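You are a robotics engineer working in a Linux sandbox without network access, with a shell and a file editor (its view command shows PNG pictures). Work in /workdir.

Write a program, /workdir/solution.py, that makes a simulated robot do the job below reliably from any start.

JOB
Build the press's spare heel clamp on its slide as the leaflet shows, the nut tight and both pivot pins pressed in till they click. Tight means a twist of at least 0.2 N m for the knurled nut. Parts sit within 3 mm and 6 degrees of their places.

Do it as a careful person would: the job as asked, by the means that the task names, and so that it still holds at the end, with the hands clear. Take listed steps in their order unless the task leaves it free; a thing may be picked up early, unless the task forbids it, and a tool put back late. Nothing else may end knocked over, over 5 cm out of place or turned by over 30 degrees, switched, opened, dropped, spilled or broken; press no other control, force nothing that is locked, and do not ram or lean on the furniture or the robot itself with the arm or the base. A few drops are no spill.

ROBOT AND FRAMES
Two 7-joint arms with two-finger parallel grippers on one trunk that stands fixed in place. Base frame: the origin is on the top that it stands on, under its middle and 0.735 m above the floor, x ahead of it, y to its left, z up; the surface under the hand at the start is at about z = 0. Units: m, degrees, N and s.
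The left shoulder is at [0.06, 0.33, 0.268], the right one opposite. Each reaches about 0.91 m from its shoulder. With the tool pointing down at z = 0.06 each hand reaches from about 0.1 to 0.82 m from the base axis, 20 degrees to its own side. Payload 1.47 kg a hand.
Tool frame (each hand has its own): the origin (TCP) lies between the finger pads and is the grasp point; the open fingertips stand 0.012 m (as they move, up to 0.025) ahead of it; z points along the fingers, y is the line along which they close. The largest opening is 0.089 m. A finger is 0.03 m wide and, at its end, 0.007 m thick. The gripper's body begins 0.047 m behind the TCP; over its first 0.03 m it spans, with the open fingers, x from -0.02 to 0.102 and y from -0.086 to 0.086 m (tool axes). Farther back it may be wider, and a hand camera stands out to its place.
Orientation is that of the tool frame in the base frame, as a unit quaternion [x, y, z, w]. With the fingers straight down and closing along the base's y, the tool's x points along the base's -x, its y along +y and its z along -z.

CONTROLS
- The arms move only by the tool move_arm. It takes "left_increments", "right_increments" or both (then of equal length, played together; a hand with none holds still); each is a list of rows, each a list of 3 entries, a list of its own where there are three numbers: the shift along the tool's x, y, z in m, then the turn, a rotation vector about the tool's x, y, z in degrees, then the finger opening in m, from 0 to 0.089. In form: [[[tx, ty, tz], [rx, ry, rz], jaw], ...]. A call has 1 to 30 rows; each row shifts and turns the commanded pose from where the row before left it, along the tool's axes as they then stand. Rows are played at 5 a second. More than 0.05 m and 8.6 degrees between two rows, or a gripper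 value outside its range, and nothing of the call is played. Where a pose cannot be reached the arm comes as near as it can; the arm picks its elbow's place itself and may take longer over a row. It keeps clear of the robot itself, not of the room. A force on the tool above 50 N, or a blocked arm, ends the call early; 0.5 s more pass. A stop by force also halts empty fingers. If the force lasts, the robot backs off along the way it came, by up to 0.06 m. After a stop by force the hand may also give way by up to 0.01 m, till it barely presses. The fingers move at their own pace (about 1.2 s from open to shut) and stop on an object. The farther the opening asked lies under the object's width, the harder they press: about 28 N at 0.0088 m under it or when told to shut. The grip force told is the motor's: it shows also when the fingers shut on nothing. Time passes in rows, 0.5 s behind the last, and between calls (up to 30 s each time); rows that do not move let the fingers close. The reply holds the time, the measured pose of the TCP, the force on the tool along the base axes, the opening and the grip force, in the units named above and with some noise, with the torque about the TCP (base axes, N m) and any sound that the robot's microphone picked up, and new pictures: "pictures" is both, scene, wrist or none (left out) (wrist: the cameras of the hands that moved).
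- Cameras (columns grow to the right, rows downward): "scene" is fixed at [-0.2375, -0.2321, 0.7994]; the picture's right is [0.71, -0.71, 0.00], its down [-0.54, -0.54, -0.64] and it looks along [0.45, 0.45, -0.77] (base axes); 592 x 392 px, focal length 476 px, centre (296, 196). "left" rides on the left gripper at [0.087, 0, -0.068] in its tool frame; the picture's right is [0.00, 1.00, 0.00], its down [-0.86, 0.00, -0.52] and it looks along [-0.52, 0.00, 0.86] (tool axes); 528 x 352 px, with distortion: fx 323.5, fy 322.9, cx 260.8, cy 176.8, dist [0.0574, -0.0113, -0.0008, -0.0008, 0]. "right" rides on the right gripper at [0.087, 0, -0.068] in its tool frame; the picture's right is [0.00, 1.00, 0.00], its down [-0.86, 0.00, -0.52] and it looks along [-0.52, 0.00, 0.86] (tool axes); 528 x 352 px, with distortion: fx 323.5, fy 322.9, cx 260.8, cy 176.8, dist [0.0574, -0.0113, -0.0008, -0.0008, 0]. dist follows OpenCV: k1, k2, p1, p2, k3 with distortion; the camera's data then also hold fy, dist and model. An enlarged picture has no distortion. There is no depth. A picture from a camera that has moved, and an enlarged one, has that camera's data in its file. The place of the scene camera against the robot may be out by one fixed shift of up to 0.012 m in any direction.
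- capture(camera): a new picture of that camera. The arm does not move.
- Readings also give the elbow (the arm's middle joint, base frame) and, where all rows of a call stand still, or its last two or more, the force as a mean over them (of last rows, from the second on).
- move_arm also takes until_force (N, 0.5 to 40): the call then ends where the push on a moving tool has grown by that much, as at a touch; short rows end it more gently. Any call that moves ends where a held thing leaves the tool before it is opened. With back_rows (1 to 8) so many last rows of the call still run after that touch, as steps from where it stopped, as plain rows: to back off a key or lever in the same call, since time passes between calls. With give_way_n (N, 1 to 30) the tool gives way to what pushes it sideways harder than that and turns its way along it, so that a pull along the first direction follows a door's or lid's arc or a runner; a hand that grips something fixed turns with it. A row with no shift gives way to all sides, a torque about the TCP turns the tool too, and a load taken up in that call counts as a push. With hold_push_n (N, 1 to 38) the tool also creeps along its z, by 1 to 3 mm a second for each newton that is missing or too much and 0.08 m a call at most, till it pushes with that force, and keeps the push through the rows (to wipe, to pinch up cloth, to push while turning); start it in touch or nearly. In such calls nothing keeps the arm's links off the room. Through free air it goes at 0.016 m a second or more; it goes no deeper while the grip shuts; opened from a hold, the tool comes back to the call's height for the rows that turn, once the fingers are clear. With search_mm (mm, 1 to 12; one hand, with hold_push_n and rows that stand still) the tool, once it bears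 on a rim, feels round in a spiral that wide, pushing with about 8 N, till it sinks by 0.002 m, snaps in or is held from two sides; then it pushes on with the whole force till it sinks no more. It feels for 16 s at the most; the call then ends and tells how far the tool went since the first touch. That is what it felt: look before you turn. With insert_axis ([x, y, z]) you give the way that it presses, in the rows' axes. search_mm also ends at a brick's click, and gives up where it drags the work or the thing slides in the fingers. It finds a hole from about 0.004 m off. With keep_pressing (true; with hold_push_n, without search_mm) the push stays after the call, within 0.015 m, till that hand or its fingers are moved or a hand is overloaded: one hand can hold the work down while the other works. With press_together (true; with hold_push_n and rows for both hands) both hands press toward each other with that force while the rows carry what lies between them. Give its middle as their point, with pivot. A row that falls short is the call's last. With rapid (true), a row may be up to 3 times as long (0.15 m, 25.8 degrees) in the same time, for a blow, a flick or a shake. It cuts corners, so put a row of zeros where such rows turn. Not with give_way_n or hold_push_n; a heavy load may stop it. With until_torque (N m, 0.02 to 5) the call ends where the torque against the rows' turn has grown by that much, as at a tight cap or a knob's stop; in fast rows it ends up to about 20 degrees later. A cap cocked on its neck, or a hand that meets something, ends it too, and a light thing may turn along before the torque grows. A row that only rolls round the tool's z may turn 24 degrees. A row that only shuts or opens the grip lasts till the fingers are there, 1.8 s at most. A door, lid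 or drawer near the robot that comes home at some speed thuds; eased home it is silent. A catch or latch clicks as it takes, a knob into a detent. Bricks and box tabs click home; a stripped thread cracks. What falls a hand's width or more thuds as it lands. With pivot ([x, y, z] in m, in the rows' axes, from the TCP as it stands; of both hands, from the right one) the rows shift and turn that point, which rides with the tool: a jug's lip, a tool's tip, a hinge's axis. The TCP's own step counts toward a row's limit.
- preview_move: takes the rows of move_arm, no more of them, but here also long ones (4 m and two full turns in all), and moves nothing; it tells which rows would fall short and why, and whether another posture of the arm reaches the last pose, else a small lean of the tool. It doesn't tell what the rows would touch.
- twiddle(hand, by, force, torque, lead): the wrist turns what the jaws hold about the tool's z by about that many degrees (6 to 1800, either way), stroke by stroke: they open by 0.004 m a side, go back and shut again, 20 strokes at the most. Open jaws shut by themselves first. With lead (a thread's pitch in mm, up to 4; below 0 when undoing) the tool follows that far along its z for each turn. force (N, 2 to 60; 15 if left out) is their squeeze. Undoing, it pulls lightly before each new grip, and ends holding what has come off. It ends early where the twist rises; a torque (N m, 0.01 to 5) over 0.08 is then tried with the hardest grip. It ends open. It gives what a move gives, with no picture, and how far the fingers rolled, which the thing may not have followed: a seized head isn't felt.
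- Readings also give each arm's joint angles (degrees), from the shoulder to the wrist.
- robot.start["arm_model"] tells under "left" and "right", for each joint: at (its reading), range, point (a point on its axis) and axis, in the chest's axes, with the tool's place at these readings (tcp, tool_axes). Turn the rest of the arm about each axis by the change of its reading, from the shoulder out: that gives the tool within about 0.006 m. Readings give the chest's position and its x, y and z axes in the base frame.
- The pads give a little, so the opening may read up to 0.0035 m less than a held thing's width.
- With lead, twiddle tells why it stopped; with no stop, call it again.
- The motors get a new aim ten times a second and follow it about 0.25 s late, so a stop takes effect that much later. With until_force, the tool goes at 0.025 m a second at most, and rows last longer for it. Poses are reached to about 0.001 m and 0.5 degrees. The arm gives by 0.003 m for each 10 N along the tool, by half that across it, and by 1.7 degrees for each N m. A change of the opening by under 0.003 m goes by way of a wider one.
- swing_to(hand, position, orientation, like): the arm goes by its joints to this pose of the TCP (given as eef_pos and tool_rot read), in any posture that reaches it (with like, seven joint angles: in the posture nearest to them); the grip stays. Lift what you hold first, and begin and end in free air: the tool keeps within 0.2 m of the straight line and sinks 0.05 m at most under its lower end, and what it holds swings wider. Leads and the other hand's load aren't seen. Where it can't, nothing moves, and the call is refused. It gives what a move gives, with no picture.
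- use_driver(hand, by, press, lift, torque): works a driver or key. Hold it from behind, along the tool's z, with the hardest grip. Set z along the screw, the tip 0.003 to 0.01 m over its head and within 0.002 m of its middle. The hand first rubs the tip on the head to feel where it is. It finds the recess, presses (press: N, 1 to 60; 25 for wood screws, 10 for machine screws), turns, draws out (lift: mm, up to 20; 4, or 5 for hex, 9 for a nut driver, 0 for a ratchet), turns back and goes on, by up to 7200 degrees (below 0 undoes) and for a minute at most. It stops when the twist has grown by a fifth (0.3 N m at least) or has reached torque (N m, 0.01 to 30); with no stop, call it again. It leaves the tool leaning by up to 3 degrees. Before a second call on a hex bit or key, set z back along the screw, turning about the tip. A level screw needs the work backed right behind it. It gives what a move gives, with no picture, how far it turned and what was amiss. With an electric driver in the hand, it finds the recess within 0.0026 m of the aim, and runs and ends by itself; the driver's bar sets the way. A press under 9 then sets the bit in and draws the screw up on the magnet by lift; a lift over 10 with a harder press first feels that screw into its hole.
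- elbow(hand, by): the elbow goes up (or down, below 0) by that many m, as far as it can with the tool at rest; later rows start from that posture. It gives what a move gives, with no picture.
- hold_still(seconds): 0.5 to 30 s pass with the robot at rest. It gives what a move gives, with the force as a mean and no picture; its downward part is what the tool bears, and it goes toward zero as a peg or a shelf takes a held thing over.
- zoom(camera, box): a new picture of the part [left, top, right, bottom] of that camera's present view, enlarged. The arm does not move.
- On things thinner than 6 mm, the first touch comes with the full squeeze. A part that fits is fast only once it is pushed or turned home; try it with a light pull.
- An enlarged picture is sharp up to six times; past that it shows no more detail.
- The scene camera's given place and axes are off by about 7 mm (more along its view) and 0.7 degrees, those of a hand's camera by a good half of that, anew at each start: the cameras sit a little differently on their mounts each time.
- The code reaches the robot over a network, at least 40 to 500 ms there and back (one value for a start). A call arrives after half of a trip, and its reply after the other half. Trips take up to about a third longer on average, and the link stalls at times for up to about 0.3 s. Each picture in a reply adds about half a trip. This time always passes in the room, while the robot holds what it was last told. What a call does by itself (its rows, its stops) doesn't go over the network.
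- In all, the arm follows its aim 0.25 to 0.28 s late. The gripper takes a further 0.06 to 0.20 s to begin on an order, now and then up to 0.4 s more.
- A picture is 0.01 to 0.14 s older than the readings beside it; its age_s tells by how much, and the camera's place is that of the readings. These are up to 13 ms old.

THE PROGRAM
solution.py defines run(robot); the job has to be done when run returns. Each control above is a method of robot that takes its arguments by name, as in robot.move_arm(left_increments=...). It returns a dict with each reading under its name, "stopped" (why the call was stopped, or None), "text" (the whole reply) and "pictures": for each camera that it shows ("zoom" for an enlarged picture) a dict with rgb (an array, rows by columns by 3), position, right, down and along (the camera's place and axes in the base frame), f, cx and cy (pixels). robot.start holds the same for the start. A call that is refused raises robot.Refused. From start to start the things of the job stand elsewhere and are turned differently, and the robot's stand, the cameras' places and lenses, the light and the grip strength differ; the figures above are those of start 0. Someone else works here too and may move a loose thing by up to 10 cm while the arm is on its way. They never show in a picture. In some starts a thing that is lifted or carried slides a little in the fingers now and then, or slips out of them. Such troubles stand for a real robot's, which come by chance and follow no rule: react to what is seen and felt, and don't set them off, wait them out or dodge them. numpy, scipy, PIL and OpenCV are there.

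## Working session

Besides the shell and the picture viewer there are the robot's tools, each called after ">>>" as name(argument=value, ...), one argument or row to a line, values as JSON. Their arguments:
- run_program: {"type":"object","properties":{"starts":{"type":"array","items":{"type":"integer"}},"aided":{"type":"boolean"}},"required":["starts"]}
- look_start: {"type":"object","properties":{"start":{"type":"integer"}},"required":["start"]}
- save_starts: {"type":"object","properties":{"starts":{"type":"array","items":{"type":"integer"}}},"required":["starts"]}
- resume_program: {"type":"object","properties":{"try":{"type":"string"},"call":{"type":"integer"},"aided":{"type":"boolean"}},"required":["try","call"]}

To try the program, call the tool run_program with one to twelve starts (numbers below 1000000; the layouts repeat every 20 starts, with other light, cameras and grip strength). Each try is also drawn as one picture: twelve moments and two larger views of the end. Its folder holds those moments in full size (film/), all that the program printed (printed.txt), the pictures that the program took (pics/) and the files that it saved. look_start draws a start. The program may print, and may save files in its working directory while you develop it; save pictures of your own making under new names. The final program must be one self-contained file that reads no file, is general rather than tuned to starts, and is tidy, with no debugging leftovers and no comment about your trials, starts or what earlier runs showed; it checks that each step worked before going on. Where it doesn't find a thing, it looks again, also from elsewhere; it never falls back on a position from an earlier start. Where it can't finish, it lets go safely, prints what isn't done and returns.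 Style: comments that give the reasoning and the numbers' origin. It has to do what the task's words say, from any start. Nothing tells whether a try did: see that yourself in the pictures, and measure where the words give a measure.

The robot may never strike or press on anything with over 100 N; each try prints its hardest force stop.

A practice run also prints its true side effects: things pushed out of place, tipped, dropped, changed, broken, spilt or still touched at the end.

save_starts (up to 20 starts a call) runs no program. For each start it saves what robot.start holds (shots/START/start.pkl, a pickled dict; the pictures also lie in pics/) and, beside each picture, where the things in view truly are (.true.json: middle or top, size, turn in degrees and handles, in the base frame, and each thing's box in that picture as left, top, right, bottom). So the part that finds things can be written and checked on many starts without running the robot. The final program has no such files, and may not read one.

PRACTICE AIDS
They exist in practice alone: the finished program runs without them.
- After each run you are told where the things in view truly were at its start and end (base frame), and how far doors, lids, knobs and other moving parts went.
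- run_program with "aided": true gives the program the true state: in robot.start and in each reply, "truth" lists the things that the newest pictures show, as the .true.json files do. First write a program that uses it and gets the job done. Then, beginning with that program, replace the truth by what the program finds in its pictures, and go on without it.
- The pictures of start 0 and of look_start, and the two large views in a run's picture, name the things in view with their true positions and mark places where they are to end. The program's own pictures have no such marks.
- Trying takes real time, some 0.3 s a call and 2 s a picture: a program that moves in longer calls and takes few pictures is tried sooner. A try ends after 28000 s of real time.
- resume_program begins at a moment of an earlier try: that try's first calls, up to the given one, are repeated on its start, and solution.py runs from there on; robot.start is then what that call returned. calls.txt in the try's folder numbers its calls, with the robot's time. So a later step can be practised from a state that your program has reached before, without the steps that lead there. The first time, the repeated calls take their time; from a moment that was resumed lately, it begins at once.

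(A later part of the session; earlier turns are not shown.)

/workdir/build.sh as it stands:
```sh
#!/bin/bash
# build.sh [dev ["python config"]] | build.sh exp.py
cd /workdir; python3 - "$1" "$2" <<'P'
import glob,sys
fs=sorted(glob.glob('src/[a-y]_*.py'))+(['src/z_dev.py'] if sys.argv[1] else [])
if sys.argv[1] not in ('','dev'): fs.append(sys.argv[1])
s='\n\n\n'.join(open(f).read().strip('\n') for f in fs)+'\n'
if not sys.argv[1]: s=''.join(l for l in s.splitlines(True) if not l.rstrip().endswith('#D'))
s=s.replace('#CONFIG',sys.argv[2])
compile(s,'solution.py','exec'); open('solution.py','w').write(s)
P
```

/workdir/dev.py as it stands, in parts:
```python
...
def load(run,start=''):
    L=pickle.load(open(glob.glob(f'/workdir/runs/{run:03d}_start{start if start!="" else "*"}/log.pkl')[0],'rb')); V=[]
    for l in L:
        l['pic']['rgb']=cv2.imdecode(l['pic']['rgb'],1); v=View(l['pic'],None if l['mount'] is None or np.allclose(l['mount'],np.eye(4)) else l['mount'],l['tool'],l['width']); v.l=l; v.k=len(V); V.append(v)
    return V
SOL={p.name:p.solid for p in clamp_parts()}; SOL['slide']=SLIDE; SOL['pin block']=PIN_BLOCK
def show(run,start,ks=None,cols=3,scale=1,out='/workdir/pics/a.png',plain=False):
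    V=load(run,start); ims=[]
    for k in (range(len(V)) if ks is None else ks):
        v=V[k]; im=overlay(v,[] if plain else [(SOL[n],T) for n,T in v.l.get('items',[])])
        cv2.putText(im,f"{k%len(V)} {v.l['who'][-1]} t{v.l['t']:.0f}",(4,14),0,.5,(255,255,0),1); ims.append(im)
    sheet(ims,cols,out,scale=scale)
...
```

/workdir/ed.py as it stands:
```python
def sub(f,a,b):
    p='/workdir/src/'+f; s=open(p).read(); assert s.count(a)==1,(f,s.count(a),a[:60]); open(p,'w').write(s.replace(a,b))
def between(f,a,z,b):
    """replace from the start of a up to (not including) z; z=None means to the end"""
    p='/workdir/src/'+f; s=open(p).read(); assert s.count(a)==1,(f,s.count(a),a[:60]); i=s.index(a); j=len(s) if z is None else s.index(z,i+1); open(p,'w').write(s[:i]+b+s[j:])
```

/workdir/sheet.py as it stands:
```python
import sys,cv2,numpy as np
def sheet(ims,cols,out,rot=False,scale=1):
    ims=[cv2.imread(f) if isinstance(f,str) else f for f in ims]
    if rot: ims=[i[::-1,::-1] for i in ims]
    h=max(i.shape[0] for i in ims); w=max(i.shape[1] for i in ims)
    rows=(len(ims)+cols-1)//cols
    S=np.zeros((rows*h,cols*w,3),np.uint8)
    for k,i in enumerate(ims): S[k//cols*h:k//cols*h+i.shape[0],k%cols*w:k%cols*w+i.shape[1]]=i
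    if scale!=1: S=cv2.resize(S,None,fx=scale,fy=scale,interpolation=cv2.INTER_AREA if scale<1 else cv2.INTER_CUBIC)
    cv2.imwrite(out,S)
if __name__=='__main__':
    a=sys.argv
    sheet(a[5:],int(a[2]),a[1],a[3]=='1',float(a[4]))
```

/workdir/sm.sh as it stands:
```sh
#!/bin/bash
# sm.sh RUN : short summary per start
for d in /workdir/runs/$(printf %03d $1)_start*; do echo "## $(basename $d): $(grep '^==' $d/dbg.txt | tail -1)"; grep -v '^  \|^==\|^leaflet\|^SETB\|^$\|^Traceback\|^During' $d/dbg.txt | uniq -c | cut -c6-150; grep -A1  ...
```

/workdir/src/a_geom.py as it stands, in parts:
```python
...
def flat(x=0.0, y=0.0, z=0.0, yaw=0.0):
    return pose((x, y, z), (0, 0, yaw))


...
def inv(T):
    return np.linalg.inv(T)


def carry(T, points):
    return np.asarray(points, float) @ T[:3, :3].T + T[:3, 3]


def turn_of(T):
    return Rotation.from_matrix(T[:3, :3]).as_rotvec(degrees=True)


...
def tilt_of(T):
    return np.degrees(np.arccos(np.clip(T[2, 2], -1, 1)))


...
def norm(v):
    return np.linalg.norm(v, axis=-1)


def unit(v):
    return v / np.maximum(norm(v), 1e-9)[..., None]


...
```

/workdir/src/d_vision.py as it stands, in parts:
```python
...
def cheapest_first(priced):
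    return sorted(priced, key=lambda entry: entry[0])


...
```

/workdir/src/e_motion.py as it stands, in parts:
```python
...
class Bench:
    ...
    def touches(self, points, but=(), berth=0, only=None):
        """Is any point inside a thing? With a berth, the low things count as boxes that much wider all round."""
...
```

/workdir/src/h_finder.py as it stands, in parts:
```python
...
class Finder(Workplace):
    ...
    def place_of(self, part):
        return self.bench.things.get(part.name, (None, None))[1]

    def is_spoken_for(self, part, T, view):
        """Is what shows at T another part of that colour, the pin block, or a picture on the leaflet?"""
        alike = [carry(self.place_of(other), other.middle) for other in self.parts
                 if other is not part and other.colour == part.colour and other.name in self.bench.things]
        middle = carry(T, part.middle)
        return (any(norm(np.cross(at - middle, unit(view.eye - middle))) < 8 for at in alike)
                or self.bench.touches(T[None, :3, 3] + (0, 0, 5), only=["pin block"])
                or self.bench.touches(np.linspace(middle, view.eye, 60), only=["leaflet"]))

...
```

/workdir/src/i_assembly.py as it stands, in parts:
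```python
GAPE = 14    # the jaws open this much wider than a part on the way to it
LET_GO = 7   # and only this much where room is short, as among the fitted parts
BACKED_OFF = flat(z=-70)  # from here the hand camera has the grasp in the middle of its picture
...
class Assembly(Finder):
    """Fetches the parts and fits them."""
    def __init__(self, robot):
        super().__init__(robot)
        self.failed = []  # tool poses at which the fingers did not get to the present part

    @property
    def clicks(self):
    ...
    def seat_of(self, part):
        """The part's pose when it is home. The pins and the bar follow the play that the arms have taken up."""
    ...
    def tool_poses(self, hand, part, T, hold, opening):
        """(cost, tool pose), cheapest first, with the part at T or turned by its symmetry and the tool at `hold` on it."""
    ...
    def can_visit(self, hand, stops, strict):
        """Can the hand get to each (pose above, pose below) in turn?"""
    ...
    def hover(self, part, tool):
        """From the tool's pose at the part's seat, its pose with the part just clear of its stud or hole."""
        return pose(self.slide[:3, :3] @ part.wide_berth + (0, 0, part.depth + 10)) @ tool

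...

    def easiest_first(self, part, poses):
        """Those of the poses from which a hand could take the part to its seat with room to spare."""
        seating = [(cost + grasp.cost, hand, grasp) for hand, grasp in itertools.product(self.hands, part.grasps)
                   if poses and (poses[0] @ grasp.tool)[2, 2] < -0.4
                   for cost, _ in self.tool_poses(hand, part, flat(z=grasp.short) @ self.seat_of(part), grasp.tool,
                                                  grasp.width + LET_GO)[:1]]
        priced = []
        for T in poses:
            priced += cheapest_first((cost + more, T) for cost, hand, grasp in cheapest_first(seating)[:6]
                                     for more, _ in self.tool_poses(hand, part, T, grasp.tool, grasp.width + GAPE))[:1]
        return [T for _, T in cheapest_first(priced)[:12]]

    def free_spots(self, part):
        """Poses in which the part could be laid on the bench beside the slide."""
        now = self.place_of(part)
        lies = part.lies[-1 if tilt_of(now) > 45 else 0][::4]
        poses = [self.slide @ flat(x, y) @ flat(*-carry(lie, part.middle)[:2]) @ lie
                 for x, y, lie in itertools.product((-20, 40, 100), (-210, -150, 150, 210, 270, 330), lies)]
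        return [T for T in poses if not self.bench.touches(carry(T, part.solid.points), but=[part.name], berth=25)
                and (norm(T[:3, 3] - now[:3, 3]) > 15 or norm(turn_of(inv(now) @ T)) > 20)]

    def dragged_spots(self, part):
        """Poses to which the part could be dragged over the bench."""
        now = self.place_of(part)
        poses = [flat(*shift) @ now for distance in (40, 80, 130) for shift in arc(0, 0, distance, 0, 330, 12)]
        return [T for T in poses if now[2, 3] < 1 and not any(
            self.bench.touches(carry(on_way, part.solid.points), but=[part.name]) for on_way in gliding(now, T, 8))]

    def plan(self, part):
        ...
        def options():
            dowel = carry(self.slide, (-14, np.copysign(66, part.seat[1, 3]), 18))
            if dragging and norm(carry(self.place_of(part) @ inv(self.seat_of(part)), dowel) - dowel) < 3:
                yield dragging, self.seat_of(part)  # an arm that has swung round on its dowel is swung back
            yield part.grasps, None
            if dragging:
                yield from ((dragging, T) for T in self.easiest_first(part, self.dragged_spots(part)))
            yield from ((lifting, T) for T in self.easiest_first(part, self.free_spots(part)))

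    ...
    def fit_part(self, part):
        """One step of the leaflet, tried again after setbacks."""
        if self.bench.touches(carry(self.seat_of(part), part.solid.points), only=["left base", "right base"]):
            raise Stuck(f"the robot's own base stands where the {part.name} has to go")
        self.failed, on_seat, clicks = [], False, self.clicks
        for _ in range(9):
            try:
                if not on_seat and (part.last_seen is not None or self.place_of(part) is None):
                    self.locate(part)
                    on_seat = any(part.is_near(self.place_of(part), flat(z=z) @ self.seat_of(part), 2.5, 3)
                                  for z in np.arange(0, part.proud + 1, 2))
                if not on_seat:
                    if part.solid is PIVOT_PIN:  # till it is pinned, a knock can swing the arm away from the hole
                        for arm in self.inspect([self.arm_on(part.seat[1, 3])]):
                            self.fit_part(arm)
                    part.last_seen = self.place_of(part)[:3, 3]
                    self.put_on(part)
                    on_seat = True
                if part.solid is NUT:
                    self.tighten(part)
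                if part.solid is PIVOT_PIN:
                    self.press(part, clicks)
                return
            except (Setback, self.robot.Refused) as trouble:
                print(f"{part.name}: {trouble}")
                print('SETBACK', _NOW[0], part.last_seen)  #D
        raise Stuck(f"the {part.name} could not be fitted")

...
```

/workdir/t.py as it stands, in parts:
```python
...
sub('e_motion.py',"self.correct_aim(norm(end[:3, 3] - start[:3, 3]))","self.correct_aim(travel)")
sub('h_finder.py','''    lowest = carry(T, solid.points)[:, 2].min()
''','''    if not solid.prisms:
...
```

```bash
cd /workdir && python3 - <<'E'
from ed import *
sub('h_finder.py','unit(view.eye - middle))) < 8 for','unit(view.eye - middle))) < 15 for')
between('i_assembly.py','    def easiest_first','    def dragged_spots','''    def easiest_first(self, part, poses):
        """Those of the poses from which a hand could take the part to its seat with room to spare."""
        poses = [T for T in poses
                 if all(norm(T[:3, 3] - old[:3, 3]) > 15 or norm(turn_of(inv(old) @ T)) > 25 for old in self.awkward)]
        seating = [(cost + grasp.cost, hand, grasp, put) for hand, grasp in itertools.product(self.hands, part.grasps)
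                   if poses and (poses[0] @ grasp.tool)[2, 2] < -0.4
                   for cost, put in self.tool_poses(hand, part, flat(z=grasp.short) @ self.seat_of(part), grasp.tool,
                                                    grasp.width + LET_GO)[:1]]
        priced = []
        for T in poses:
            priced += cheapest_first((cost + more, T, hand, [(pick @ BACKED_OFF, pick), (self.hover(part, put), put)])
                                     for cost, hand, grasp, put in cheapest_first(seating)[:6]
                                     for more, pick in self.tool_poses(hand, part, T, grasp.tool, grasp.width + GAPE))[:1]
        priced = cheapest_first(priced)[:40]
        yield from itertools.islice((T for _, T, hand, stops in priced if self.can_visit(hand, stops, False)), 8)
        yield from (T for _, T, _, _ in priced[:8])  # these may be barred only by where the other hand stands now

    def free_spots(self, part):
        """Poses in which the part could be laid on the bench beside the slide."""
        lies = part.lies[-1 if tilt_of(self.place_of(part)) > 45 else 0][::4]
        poses = [self.slide @ flat(x, y) @ flat(*-carry(lie, part.middle)[:2]) @ lie
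                 for x, y, lie in itertools.product((-20, 40, 100), (-210, -150, 150, 210, 270, 330), lies)]
        return [T for T in poses if not self.bench.touches(carry(T, part.solid.points), but=[part.name], berth=25)]

''')
sub('i_assembly.py','''            yield part.grasps, None
''','''            yield part.grasps, None
            self.awkward.append(self.place_of(part))
''')
sub('i_assembly.py','''        self.failed = []  # tool poses at which the fingers did not get to the present part
''','''        self.failed = []   # tool poses at which the fingers did not get to the present part
        self.awkward = []  # poses of that part from which it could not be carried to its seat
''')
sub('i_assembly.py','''        self.failed, on_seat, clicks = [], False, self.clicks
        for _ in range(9):''','''        self.failed, self.awkward, on_seat, clicks = [], [], False, self.clicks
        for _ in range(12):''')
E
./build.sh dev; python3 lint.py | cut -c1-100;  python3 why.py 30 28:11 28:9 20:2 20:3 2>&1 | grep -v picks
```

```text
long lines [(352, 126), (432, 126), (443, 128), (525, 126), (871, 134), (1037, 129), (1064, 129), (1
## 28 11 red arm's pivot pin (318.5,-38.5,9.0,47.5,tilt89) 89 slide frame (98.2,326.8,9.0,47.5,tilt89) [('left', True, array([  13.,  411.,  330., -100.]), array([  2., -14., -14., 114.,  -3.,  79., -97.])), ('right', False, array([-21., 200., 216., 121.]), array([ -30.,  -36.,  -12.,  151.,   13.,   88., -141.]))]
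   12.1 5 [ 48. 371.  26.  -1.  -1. -59.] [ 15. 191.  60.  60. -26.  15.] ['no route']
   14.3 5 [ 48. 371.  26.  -1.  -1. -59.] [ 11. 200.  60.   4.  -2.  30.] ['no route']
  stopover (260.7,-39.3,9.0,96.0,tilt90) False
  choose right 0.87 0.87 True [array([ 48., 406.,  28.,  -1.,   0.,   1.]), array([ 57., 366.,  28.,  39.,  -0.,   0.])]
  time 7.3
## 28 9 red arm's pivot pin (116.9,-464.9,9.0,4.2,tilt90) 90 slide frame (-103.5,-99.6,9.0,4.2,tilt90) [('left', True, array([  13.,  411.,  330., -100.]), array([  2., -14., -14., 114.,  -3.,  79., -97.])), ('right', False, array([-21., 199., 218., 121.]), array([ -27.,  -36.,  -14.,  150.,   12.,   88., -140.]))]
   14.6 5 [-74. 141.  26.  79.  59. -12.] [ 15. 191.  60.  60. -26.  15.] ['ok', 'ok']
   16.8 5 [-74. 141.  26.  79.  59. -12.] [ 11. 200.  60.   4.  -2.  30.] ['ok', 'ok']
  choose right 14.65 14.65 True [array([-74., 141.,  26.,  79.,  59., -12.]), array([ 15., 191.,  60.,  60., -26.,  15.])]
  time 0.3
Traceback (most recent call last):
  File "/workdir/why.py", line 31, in <module>
    for s in sys.argv[2:]: why(int(sys.argv[1]),*map(int,s.split(':')),n=2)
                           ~~~^^^^^^^^^^^^^^^^^^^^^^^^^^^^^^^^^^^^^^^^^^^^^
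  File "/workdir/why.py", line 9, in why
    w.bench.things[name]=(part.solid,settled(part.solid,w.place_of(part)))
                                     ~~~~~~~^^^^^^^^^^^^^^^^^^^^^^^^^^^^^
  File "/workdir/src/h_finder.py", line 3, in settled
    T = resting(T, flat(z=T[2, 3])) if tilt_of(T) < 3 else T
                                       ~~~~~~~^^^
  File "/workdir/src/a_geom.py", line 49, in tilt_of
    return np.degrees(np.arccos(np.clip(T[2, 2], -1, 1)))
                                        ~^^^^^^
TypeError: 'NoneType' object is not subscriptable
```

```bash
cd /workdir && python3 - <<'E'
from ed import *
sub('z_dev.py','#CONFIG\n','''#CONFIG
if DROP:
    _fit=Assembly.fit_part
    def _fit2(self,part):
        try: _fit(self,part)
        except Stuck as e: print('STUCK',e)
    Assembly.fit_part=_fit2
''')
E
./build.sh dev "ONLY=['height ring','heel band','knurled nut','red arm','green arm','tie bar']; DROP={n:[(.2,.95)] for n in ONLY}"
```

```text
(no output)
```

>>> run_program(
  starts=[26,27,31,32],
)

```text
start 26: the program ran to its end; ended at 835 s after 396 calls; force stops 0; side effects: none; picture: runs/031_start26/film.png
truly, at the start (base frame, m): height ring middle [0.243, -0.513, 0.006], turned 176.0 degrees; last pin middle [0.09, -0.537, 0.038], turned 161.0 degrees; heel band middle [0.159, 0.009, 0.018], turned -114.0 degrees; clamp arm middle [0.152, -0.194, 0.014], turned -85.0 degrees; clamp arm middle [0.177, -0.1, 0.014], turned -89.0 degrees; tie bar middle [0.344, -0.572, 0.005], turned -73.0 degrees; knurled nut middle [0.186, -0.555, 0.009], turned -170.0 degrees; pivot pin middle [0.107, -0.488, 0.024], turned 161.0 degrees; pivot pin middle [0.073, -0.586, 0.024], turned 161.0 degrees; brass tube middle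 [0.174, -0.84, 0.018], turned 180.0 degrees; brass tube middle [0.214, -0.84, 0.018], turned 180.0 degrees; tube rest middle [0.195, -0.84, 0.009], turned -90.0 degrees; pin block middle [0.09, -0.537, 0.014], turned -109.0 degrees; cedar heel block middle [0.292, -0.706, 0.025], turned 4.0 degrees; cedar side wing middle [0.194, -1.021, 0.024], turned -43.0 degrees; cedar toe block middle [0.299, -0.999, 0.026], turned -168.0 degrees
truly, at the end (base frame, m): height ring middle [0.221, -0.365, 0.024], turned -174.0 degrees; last pin middle [0.09, -0.537, 0.038], turned 161.0 degrees; heel band middle [0.243, -0.364, 0.036], turned -90.0 degrees; clamp arm middle [0.259, -0.302, 0.032], turned -90.0 degrees; clamp arm middle [0.259, -0.428, 0.032], turned -90.0 degrees; tie bar middle [0.329, -0.366, 0.035], turned -90.0 degrees; knurled nut middle [0.291, -0.365, 0.037], turned 137.0 degrees; pivot pin middle [0.107, -0.488, 0.024], turned 161.0 degrees; pivot pin middle [0.073, -0.586, 0.024], turned 161.0 degrees; brass tube middle [0.174, -0.84, 0.018], turned 180.0 degrees; pin block middle [0.09, -0.537, 0.014], turned -109.0 degrees; tube rest middle [0.195, -0.84, 0.009], turned -90.0 degrees; brass tube middle [0.214, -0.84, 0.018], turned 180.0 degrees; cedar heel block middle [0.292, -0.706, 0.025], turned 4.0 degrees

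start 27: the program ran to its end; ended at 828 s after 492 calls; force stops 0; side effects: none; picture: runs/031_start27/film.png
truly, at the start (base frame, m): height ring middle [0.495, 0.437, 0.006], turned -67.0 degrees; last pin middle [0.59, 0.325, 0.038], turned -79.0 degrees; heel band middle [0.19, -0.029, 0.018], turned 56.0 degrees; clamp arm middle [0.263, 0.174, 0.014], turned 53.0 degrees; clamp arm middle [0.178, 0.131, 0.014], turned 34.0 degrees; tie bar middle [0.371, 0.494, 0.005], turned 21.0 degrees; knurled nut middle [0.422, 0.43, 0.009], turned -33.0 degrees; pivot pin middle [0.539, 0.315, 0.024], turned -79.0 degrees; pivot pin middle [0.641, 0.335, 0.024], turned -79.0 degrees; heel clamp leaflet middle [0.215, 0.59, 0.133], turned 47.0 degrees; cedar heel block middle [0.575, 0.564, 0.025], turned 139.0 degrees; pin block middle [0.59, 0.325, 0.014], turned 11.0 degrees
truly, at the end (base frame, m): height ring middle [0.385, 0.272, 0.024], turned -73.0 degrees; last pin middle [0.59, 0.325, 0.038], turned -79.0 degrees; heel band middle [0.369, 0.288, 0.036], turned 45.0 degrees; clamp arm middle [0.289, 0.181, 0.018], turned 136.0 degrees; clamp arm middle [0.247, 0.188, 0.014], turned 55.0 degrees; tie bar middle [0.371, 0.494, 0.005], turned 21.0 degrees; knurled nut middle [0.335, 0.323, 0.037], turned -134.0 degrees; pivot pin middle [0.539, 0.315, 0.024], turned -79.0 degrees; pivot pin middle [0.641, 0.335, 0.024], turned -79.0 degrees; pin block middle [0.59, 0.325, 0.014], turned 11.0 degrees; heel clamp leaflet middle [0.215, 0.59, 0.133], turned 47.0 degrees; shoe care box middle [0.282, -0.517, 0.015], turned 135.0 degrees
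CRASH 
                                       ~^^^^^^^^
TypeError: 'NoneType' object is not subscriptable

start 31: the program ran to its end; ended at 992 s after 452 calls; force stops 0; side effects: none; picture: runs/031_start31/film.png
truly, at the start (base frame, m): height ring middle [0.212, -0.537, 0.006], turned 163.0 degrees; last pin middle [0.126, -0.495, 0.038], turned -158.0 degrees; clamp arm middle [0.308, -0.144, 0.014], turned -88.0 degrees; tie bar middle [0.361, -0.574, 0.005], turned -114.0 degrees; knurled nut middle [0.268, -0.572, 0.009], turned 162.0 degrees; pivot pin middle [0.106, -0.447, 0.024], turned -158.0 degrees; pivot pin middle [0.145, -0.543, 0.024], turned -158.0 degrees; brass tube middle [0.174, -0.84, 0.018], turned 180.0 degrees; brass tube middle [0.214, -0.84, 0.018], turned 180.0 degrees; heel clamp leaflet middle [0.552, -0.257, 0.133], turned -76.0 degrees; tube rest middle [0.195, -0.84, 0.009], turned -90.0 degrees; cedar heel block middle [0.292, -0.706, 0.025], turned 4.0 degrees; pin block middle [0.126, -0.495, 0.014], turned -68.0 degrees; cedar side wing middle [0.194, -1.021, 0.024], turned -43.0 degrees
truly, at the end (base frame, m): height ring middle [0.22, -0.364, 0.024], turned -117.0 degrees; last pin middle [0.126, -0.495, 0.038], turned -158.0 degrees; heel band middle [0.243, -0.365, 0.036], turned -91.0 degrees; clamp arm middle [0.161, -0.209, 0.007], turned 103.0 degrees; clamp arm middle [0.277, -0.229, 0.013], turned 69.0 degrees; tie bar middle [0.361, -0.574, 0.005], turned -114.0 degrees; knurled nut middle [0.291, -0.365, 0.037], turned -59.0 degrees; pivot pin middle [0.106, -0.447, 0.024], turned -158.0 degrees; pivot pin middle [0.145, -0.543, 0.024], turned -158.0 degrees; heel clamp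 leaflet middle [0.552, -0.257, 0.133], turned -76.0 degrees
CRASH 
                                       ~^^^^^^^^
TypeError: 'NoneType' object is not subscriptable

start 32: the program ran to its end; ended at 1016 s after 509 calls; force stops 0; side effects: none; picture: runs/031_start32/film.png
truly, at the start (base frame, m): height ring middle [0.26, -0.015, 0.006], turned 165.0 degrees; last pin middle [0.108, -0.001, 0.038], turned -159.0 degrees; heel band middle [0.337, 0.481, 0.018], turned -95.0 degrees; clamp arm middle [0.253, 0.316, 0.014], turned -102.0 degrees; clamp arm middle [0.233, 0.391, 0.014], turned -92.0 degrees; tie bar middle [0.334, -0.072, 0.005], turned -78.0 degrees; knurled nut middle [0.236, -0.083, 0.009], turned 159.0 degrees; pivot pin middle [0.09, 0.048, 0.024], turned -159.0 degrees; pivot pin middle [0.127, -0.049, 0.024], turned -159.0 degrees; heel clamp leaflet middle [0.521, 0.193, 0.133], turned -98.0 degrees; cedar heel block middle [0.292, -0.206, 0.025], turned 4.0 degrees
truly, at the end (base frame, m): height ring middle [0.22, 0.134, 0.024], turned 121.0 degrees; last pin middle [0.108, -0.001, 0.038], turned -159.0 degrees; heel band middle [0.242, 0.135, 0.036], turned -90.0 degrees; clamp arm middle [0.24, 0.285, 0.007], turned 89.0 degrees; clamp arm middle [0.232, 0.321, 0.014], turned -108.0 degrees; tie bar middle [0.334, -0.072, 0.005], turned -78.0 degrees; knurled nut middle [0.291, 0.135, 0.037], turned 159.0 degrees; pivot pin middle [0.09, 0.048, 0.024], turned -159.0 degrees; pivot pin middle [0.127, -0.049, 0.024], turned -159.0 degrees; heel clamp leaflet middle [0.521, 0.193, 0.133], turned -98.0 degrees; shoe tree leaflet middle [0.519, -0.42, 0.133], turned -90.0 degrees; cedar toe block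 middle [0.298, -0.499, 0.026], turned -168.0 degrees; pin block middle [0.108, -0.001, 0.014], turned -69.0 degrees; cedar side wing middle [0.194, -0.522, 0.024], turned -43.0 degrees; brass tube middle [0.214, -0.34, 0.018], turned 180.0 degrees; tube rest middle [0.195, -0.34, 0.009], turned -90.0 degrees
CRASH 
                                       ~^^^^^^^^
TypeError: 'NoneType' object is not subscriptable
```

```bash
cd /workdir && ./sm.sh 31
```

```text
## 031_start26: == end 817.9
 1 height ring: dropped on purpose
 1 heel band: dropped on purpose
 1 knurled nut: dropped on purpose
 1 knurled nut: it lay awkwardly and had to be moved first
 1 red arm: it slipped out of the fingers
 1 green arm: dropped on purpose
 1 tie bar: dropped on purpose
 1 The heel clamp is built.
## 031_start27: == tie bar 828.0
 1 height ring: dropped on purpose
 1 heel band: dropped on purpose
 1 knurled nut: dropped on purpose
 1 red arm: dropped on purpose
 1 STUCK the red arm was not found
 1 green arm: dropped on purpose
11 green arm: the fingers met something on the way to it
 1 STUCK the green arm could not be fitted
 1 TypeError: 'NoneType' object is not subscriptable
  File "solution.py", line 37, in carry
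    return np.asarray(points, float) @ T[:3, :3].T + T[:3, 3]
## 031_start31: == tie bar 991.8
 1 height ring: dropped on purpose
 1 heel band: dropped on purpose
 1 knurled nut: dropped on purpose
 1 knurled nut: it lay awkwardly and had to be moved first
 1 red arm: it slipped out of the fingers
 1 STUCK the red arm was not found
 1 green arm: dropped on purpose
 1 STUCK the green arm was not found
 1 TypeError: 'NoneType' object is not subscriptable
  File "solution.py", line 37, in carry
    return np.asarray(points, float) @ T[:3, :3].T + T[:3, 3]
## 031_start32: == tie bar 1016.2
 1 height ring: dropped on purpose
 1 heel band: dropped on purpose
 1 knurled nut: dropped on purpose
 1 red arm: dropped on purpose
 1 STUCK the red arm was not found
 1 green arm: dropped on purpose
11 green arm: the fingers met something on the way to it
 1 STUCK the green arm could not be fitted
 1 TypeError: 'NoneType' object is not subscriptable
  File "solution.py", line 37, in carry
    return np.asarray(points, float) @ T[:3, :3].T + T[:3, 3]
```

```bash
cd /workdir && for s in 26 31; do echo "#### $s"; awk '/== red arm/{f=1} f' runs/031_start$s/dbg.txt | grep -v STATE | cut -c1-220 | head -14; grep -B6 "left the tool" runs/031_start$s/trace.txt | cut -c1-330; done
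```

```text
#### 26
== red arm 560.2
  choose right 4.57 4.06 True [array([ 54., 169.,  30., -53.,  16.,  12.]), array([  9., 213.,  48., -13.,   5.,  19.])]
  sight 41 red arm 0.85 (134.3,-189.9,0.0,5.0)
  grip 574.7 24.0 23.1 miss [ 0.3  0.5 -0.3] [-0.3 -0.5  0.5]
  DROP 0.76
  SOUND 248 580.1 play<try_travel<<genexpr> [ 223.3 -271.    96. ] head pan, tilt: [-46.6, 61.1] | stopped in row 12 (right hand): the held thing left the tool
red arm: it slipped out of the fingers
SETBACK 581.1 [ 223.1 -271.    95.9]
  examine 42 red arm 0.2 (240.3,-296.7,18.0,0.0) (234.9,-298.8,9.7,3.4,tilt29)
  cands 44 [(0.89, '(181.8,-222.5,-0.0,3.2)'), (0.61, '(189.0,-221.4,18.0,3.1)'), (0.4, '(205.0,-226.0,54.0,8.7)')]
  examine 45 red arm 0.95 (181.8,-222.5,-0.0,3.2) (182.2,-222.6,0.6,3.2)
  choose right 4.99 2.87 True [array([ 35., 187.,  30., -36.,  12.,  16.]), array([  8., 214.,  48., -13.,   4.,  19.])]
  sight 52 red arm 0.87 (182.0,-222.6,0.0,3.3)
  grip 659.1 23.9 22.8 miss [ 0.7  0.1 -0.4] [ 1.2 -0.6 -0.3]
242 zoom r look<_look2<approach 41
243 t570.4 r play<line<pick  p[ 175.9 -189.1   62.3] F[-0.4, -0.4, -0.5] M[0.01, -0.01, 0.02] w40.4 q[ 153   66 -108  166   62   90  -12] head pan, tilt: [-46.6, 61.1]
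244 t573.1 r play<line<pick {'until_force': 6} p[ 165.1 -189.5   30.3] F[0.2, -0.6, -0.7] M[-0.01, 0.07, -0.05] w40.0 q[ 154   64 -100  168   70   86  -12] head pan, tilt: [-46.6, 61.1]
245 t574.7 r play<grip<pick  p[ 165.1 -189.5   30.3] F[-0.3, -0.5, 0.5] M[0.0, 0.01, -0.01] w24.0 q[ 154   64 -100  168   70   86  -12] head pan, tilt: [-46.6, 61.1]
246 t576.1 r play<line<rise  p[ 164.2 -189.9   42.3] F[-0.1, -0.8, -3.0] M[-0.02, -0.07, -0.01] w24.0 q[ 156   65 -104  169   67   88  -11] head pan, tilt: [-46.6, 61.1]
247 preview_move r reaches<try_travel<<genexpr> 42
248 t580.1 r play<try_travel<<genexpr>  p[ 223.3 -271.    96. ] F[0.6, 0.4, 0.1] M[0.02, 0.0, 0.05] w0.0 q[ 138   56 -120  164   43   83  -25] head pan, tilt: [-46.6, 61.1] | stopped in row 12 (right hand): the held thing left the tool
#### 31
== red arm 528.3
  choose right 4.51 4.33 True [array([ 46., 157.,  30., -41.,  13.,  15.]), array([  9., 213.,  48., -13.,   4.,  19.])]
  sight 40 red arm 0.85 (137.4,-215.3,0.0,11.0)
  grip 538.2 24.7 28.1 miss [-1.   0.4  0.2] [-0.6  0.8  1.2]
  DROP 0.39
  SOUND 243 543.2 play<try_travel<<genexpr> [ 197.9 -246.    96.7] stopped in row 10 (right hand): the held thing left the tool
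red arm: it slipped out of the fingers
SETBACK 544.2 [ 197.7 -246.    96.6]
  cands 41 [(0.47, '(143.4,-223.3,18.0,19.9)'), (0.45, '(145.9,-220.0,0.0,20.1)'), (0.41, '(175.7,-221.5,54.0,-167.2)')]
  examine 42 red arm 0.47 (143.4,-223.3,18.0,19.9) (145.2,-219.8,5.9,19.6,tilt8)
  cands 44 []
  cands 45 [(0.43, '(156.7,-228.8,18.0,23.7)'), (0.38, '(137.6,-215.1,0.0,-163.3)'), (0.35, '(110.3,-214.4,0.0,12.6)')]
  examine 46 red arm 0.49 (156.7,-228.8,18.0,23.7) (144.7,-220.5,8.2,19.6,tilt7)
  cands 48 [(0.39, '(175.4,-214.4,0.0,-176.3)'), (0.37, '(156.6,-220.2,-0.0,17.5)'), (0.33, '(179.4,-207.6,18.0,-176.6)')]
237 zoom r look<_look2<approach 40
238 t533.9 r play<line<pick  p[ 179.9 -209.2   63.9] F[-0.6, 0.7, -0.8] M[0.0, -0.01, -0.02] w40.1 q[ 22 -29  15 172  20  57  14] 
239 t536.6 r play<line<pick {'until_force': 6} p[ 166.4 -211.7   29.8] F[-0.7, 0.7, -1.1] M[0.02, 0.04, 0.01] w40.1 q[ 24 -23  16 176  23  46  12] 
240 t538.2 r play<grip<pick  p[ 166.6 -211.8   30.3] F[-0.6, 0.8, 1.2] M[0.07, 0.05, 0.03] w24.7 q[ 24 -23  16 176  23  47  12] 
241 t539.6 r play<line<rise  p[ 167.2 -211.8   42.8] F[1.1, 0.5, -2.4] M[0.04, -0.02, -0.03] w24.5 q[ 24 -27  16 175  22  51  13] 
242 preview_move r reaches<try_travel<<genexpr> 41
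243 t543.2 r play<try_travel<<genexpr>  p[ 197.9 -246.    96.7] F[-0.3, -0.4, -0.5] M[0.02, -0.01, -0.01] w0.2 q[ 16 -36   8 170  11  66  10] stopped in row 10 (right hand): the held thing left the tool
```

```bash
cd /workdir && ls runs/031_start27 runs/031_start27/film; for s in 27 32 31; do echo "#### $s"; awk '/== red arm/{f=1} f' runs/031_start$s/dbg.txt | grep "examine\|DROP\|==" | cut -c1-160 | head -14; done
```

```text
runs/031_start27:
calls.txt
dbg.txt
film
film.png
log.pkl
pics
printed.txt
solution.py
states.pkl
trace.txt

runs/031_start27/film:
00_0s.png
01_28s.png
02_67s.png
03_91s.png
04_135s.png
05_177s.png
06_254s.png
07_331s.png
08_472s.png
09_582s.png
10_763s.png
11_828s.png
#### 27
== red arm 406.1
  DROP 0.5
  examine 37 red arm 0.4 (299.4,189.6,0.0,141.8) (305.3,197.8,-9.4,140.2,tilt4)
  examine 42 red arm 0.34 (269.2,206.8,-0.0,-49.9) (274.5,216.4,15.1,-41.9,tilt31)
  examine 45 red arm 0.35 (298.0,181.9,0.3,138.0) (288.4,176.5,-11.7,135.4,tilt6)
  examine 56 red arm 0.34 (296.9,180.8,0.0,139.5) (292.8,175.0,13.4,135.3,tilt10)
== green arm 533.6
  DROP 0.34
  examine 60 green arm 0.84 (265.3,181.9,-0.0,144.7) (265.4,181.8,0.3,144.9)
  examine 64 green arm 0.78 (265.1,181.9,0.0,144.7) (265.4,182.1,-0.1,144.6)
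  examine 68 green arm 0.79 (265.1,181.9,0.0,144.7) (265.6,181.9,-0.4,144.7)
  examine 72 green arm 0.79 (265.3,181.8,0.0,144.7) (265.2,181.8,-0.1,144.5)
  examine 76 green arm 0.78 (265.1,181.7,0.0,144.7) (265.3,181.8,-0.2,144.5)
  examine 80 green arm 0.77 (265.2,181.9,0.0,144.7) (265.3,181.8,-0.3,144.5)
#### 32
== red arm 455.6
  DROP 0.7
  examine 31 red arm 0.21 (240.3,202.4,18.0,0.0) (240.0,202.8,5.9,0.8,tilt4)
  examine 34 red arm 0.49 (212.5,285.8,-0.0,10.6) (218.1,284.7,5.3,7.5,tilt8)
  examine 39 red arm 0.48 (255.8,289.7,18.0,175.0) (218.6,285.6,6.2,7.9,tilt11)
  examine 42 red arm 0.49 (217.2,282.9,0.0,6.9) (218.0,284.6,4.9,7.5,tilt8)
  examine 46 red arm 0.51 (216.4,279.2,18.0,9.4) (218.1,284.7,4.9,7.6,tilt8)
  examine 50 red arm 0.52 (218.2,281.2,18.0,8.0) (218.0,284.1,6.3,7.6,tilt8)
  examine 55 red arm 0.5 (216.2,282.0,-0.0,6.0) (218.2,284.3,5.7,7.5,tilt8)
== green arm 634.8
  DROP 0.24
  examine 59 green arm 0.82 (213.1,320.9,-0.0,-18.4) (214.4,321.7,1.5,-17.9,tilt3)
  examine 63 green arm 0.79 (213.2,320.7,-0.0,-18.4) (213.5,320.8,-0.0,-18.3)
  examine 67 green arm 0.83 (213.2,320.8,-0.0,-18.4) (214.4,321.5,1.3,-18.0)
#### 31
== red arm 528.3
  DROP 0.39
  examine 42 red arm 0.47 (143.4,-223.3,18.0,19.9) (145.2,-219.8,5.9,19.6,tilt8)
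  examine 46 red arm 0.49 (156.7,-228.8,18.0,23.7) (144.7,-220.5,8.2,19.6,tilt7)
  examine 50 red arm 0.48 (147.4,-220.9,-0.0,18.0) (144.4,-220.5,11.5,19.4,tilt5)
  examine 55 red arm 0.35 (179.1,-209.0,18.0,-171.5) (181.1,-208.8,4.8,-167.0,tilt21)
  examine 58 red arm 0.46 (145.8,-224.9,18.0,21.3) (147.8,-219.8,8.7,19.1,tilt10)
  examine 62 red arm 0.37 (180.0,-200.8,-0.0,22.0) (170.9,-214.8,-7.3,18.8,tilt12)
  examine 65 red arm 0.51 (142.6,-224.4,-0.0,16.8) (144.7,-219.2,5.5,19.4,tilt9)
== green arm 801.9
  DROP 0.42
  examine 69 green arm 0.4 (288.2,-232.5,-0.0,168.7) (288.1,-233.0,-1.6,167.6,tilt11)
  examine 73 green arm 0.35 (273.8,-256.2,54.0,-21.9) (262.1,-240.3,35.4,-19.5,tilt12)
  examine 77 green arm 0.39 (290.8,-233.2,0.0,169.1) (291.7,-234.4,-0.1,167.9,tilt5)
```

```bash
cd /workdir && python3 - <<'E'
from dev import *
ims=[]
for s,ks in ((27,(37,38,60)),(32,(34,35,59)),(31,(42,69,70))):
    V=load(31,s)
    for k in ks:
        im=V[k].rgb[...,::-1].copy(); cv2.putText(im,f'{s}:{k}',(4,14),0,.5,(255,255,0),1); ims.append(im)
sheet(ims,3,'pics/a.png',scale=1)
E
for d in runs/02[5-9]_* runs/03*; do grep -H "left the tool" $d/dbg.txt | sed 's/head pan.*| //' | cut -c1-200; done
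```

```text
runs/026_start1/dbg.txt:  SOUND 68 122.4 play<try_travel<bring [231.2  45.8  95.7] stopped in row 8 (left hand): the held thing left the tool
runs/026_start1/dbg.txt:  SOUND 111 194.2 play<try_travel<bring [176.1  -2.5 135.1] stopped in row 8 (left hand): the held thing left the tool
runs/028_start11/dbg.txt:  SOUND 60 86.1 play<try_travel<bring [ 237.8 -498.8  102.2] stopped in row 11 (right hand): the held thing left the tool
runs/028_start16/dbg.txt:  SOUND 41 72.9 play<try_travel<bring [250.9  60.7  98.9] stopped in row 10 (left hand): the held thing left the tool
runs/028_start16/dbg.txt:  SOUND 298 677.8 play<try_travel<bring [385.1 -81.5  96.7] stopped in row 7 (left hand): the held thing left the tool
runs/028_start17/dbg.txt:  SOUND 160 424.3 play<try_travel<bring [ 288.8 -435.3   65.5] stopped in row 25 (right hand): the held thing left the tool
runs/028_start17/dbg.txt:  SOUND 161 425.3 play<grip<put_on [ 288.8 -435.2   65.5] stopped in row 1 (right hand): the held thing left the tool
runs/028_start2/dbg.txt:  SOUND 96 181.1 play<try_travel<bring [313.1  56.3  99.7] stopped in row 10 (left hand): the held thing left the tool
runs/031_start26/dbg.txt:  SOUND 248 580.1 play<try_travel<<genexpr> [ 223.3 -271.    96. ] stopped in row 12 (right hand): the held thing left the tool
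runs/031_start31/dbg.txt:  SOUND 243 543.2 play<try_travel<<genexpr> [ 197.9 -246.    96.7] stopped in row 10 (right hand): the held thing left the toolgrep: runs/025_start13/dbg.txt: No such file or directory
```

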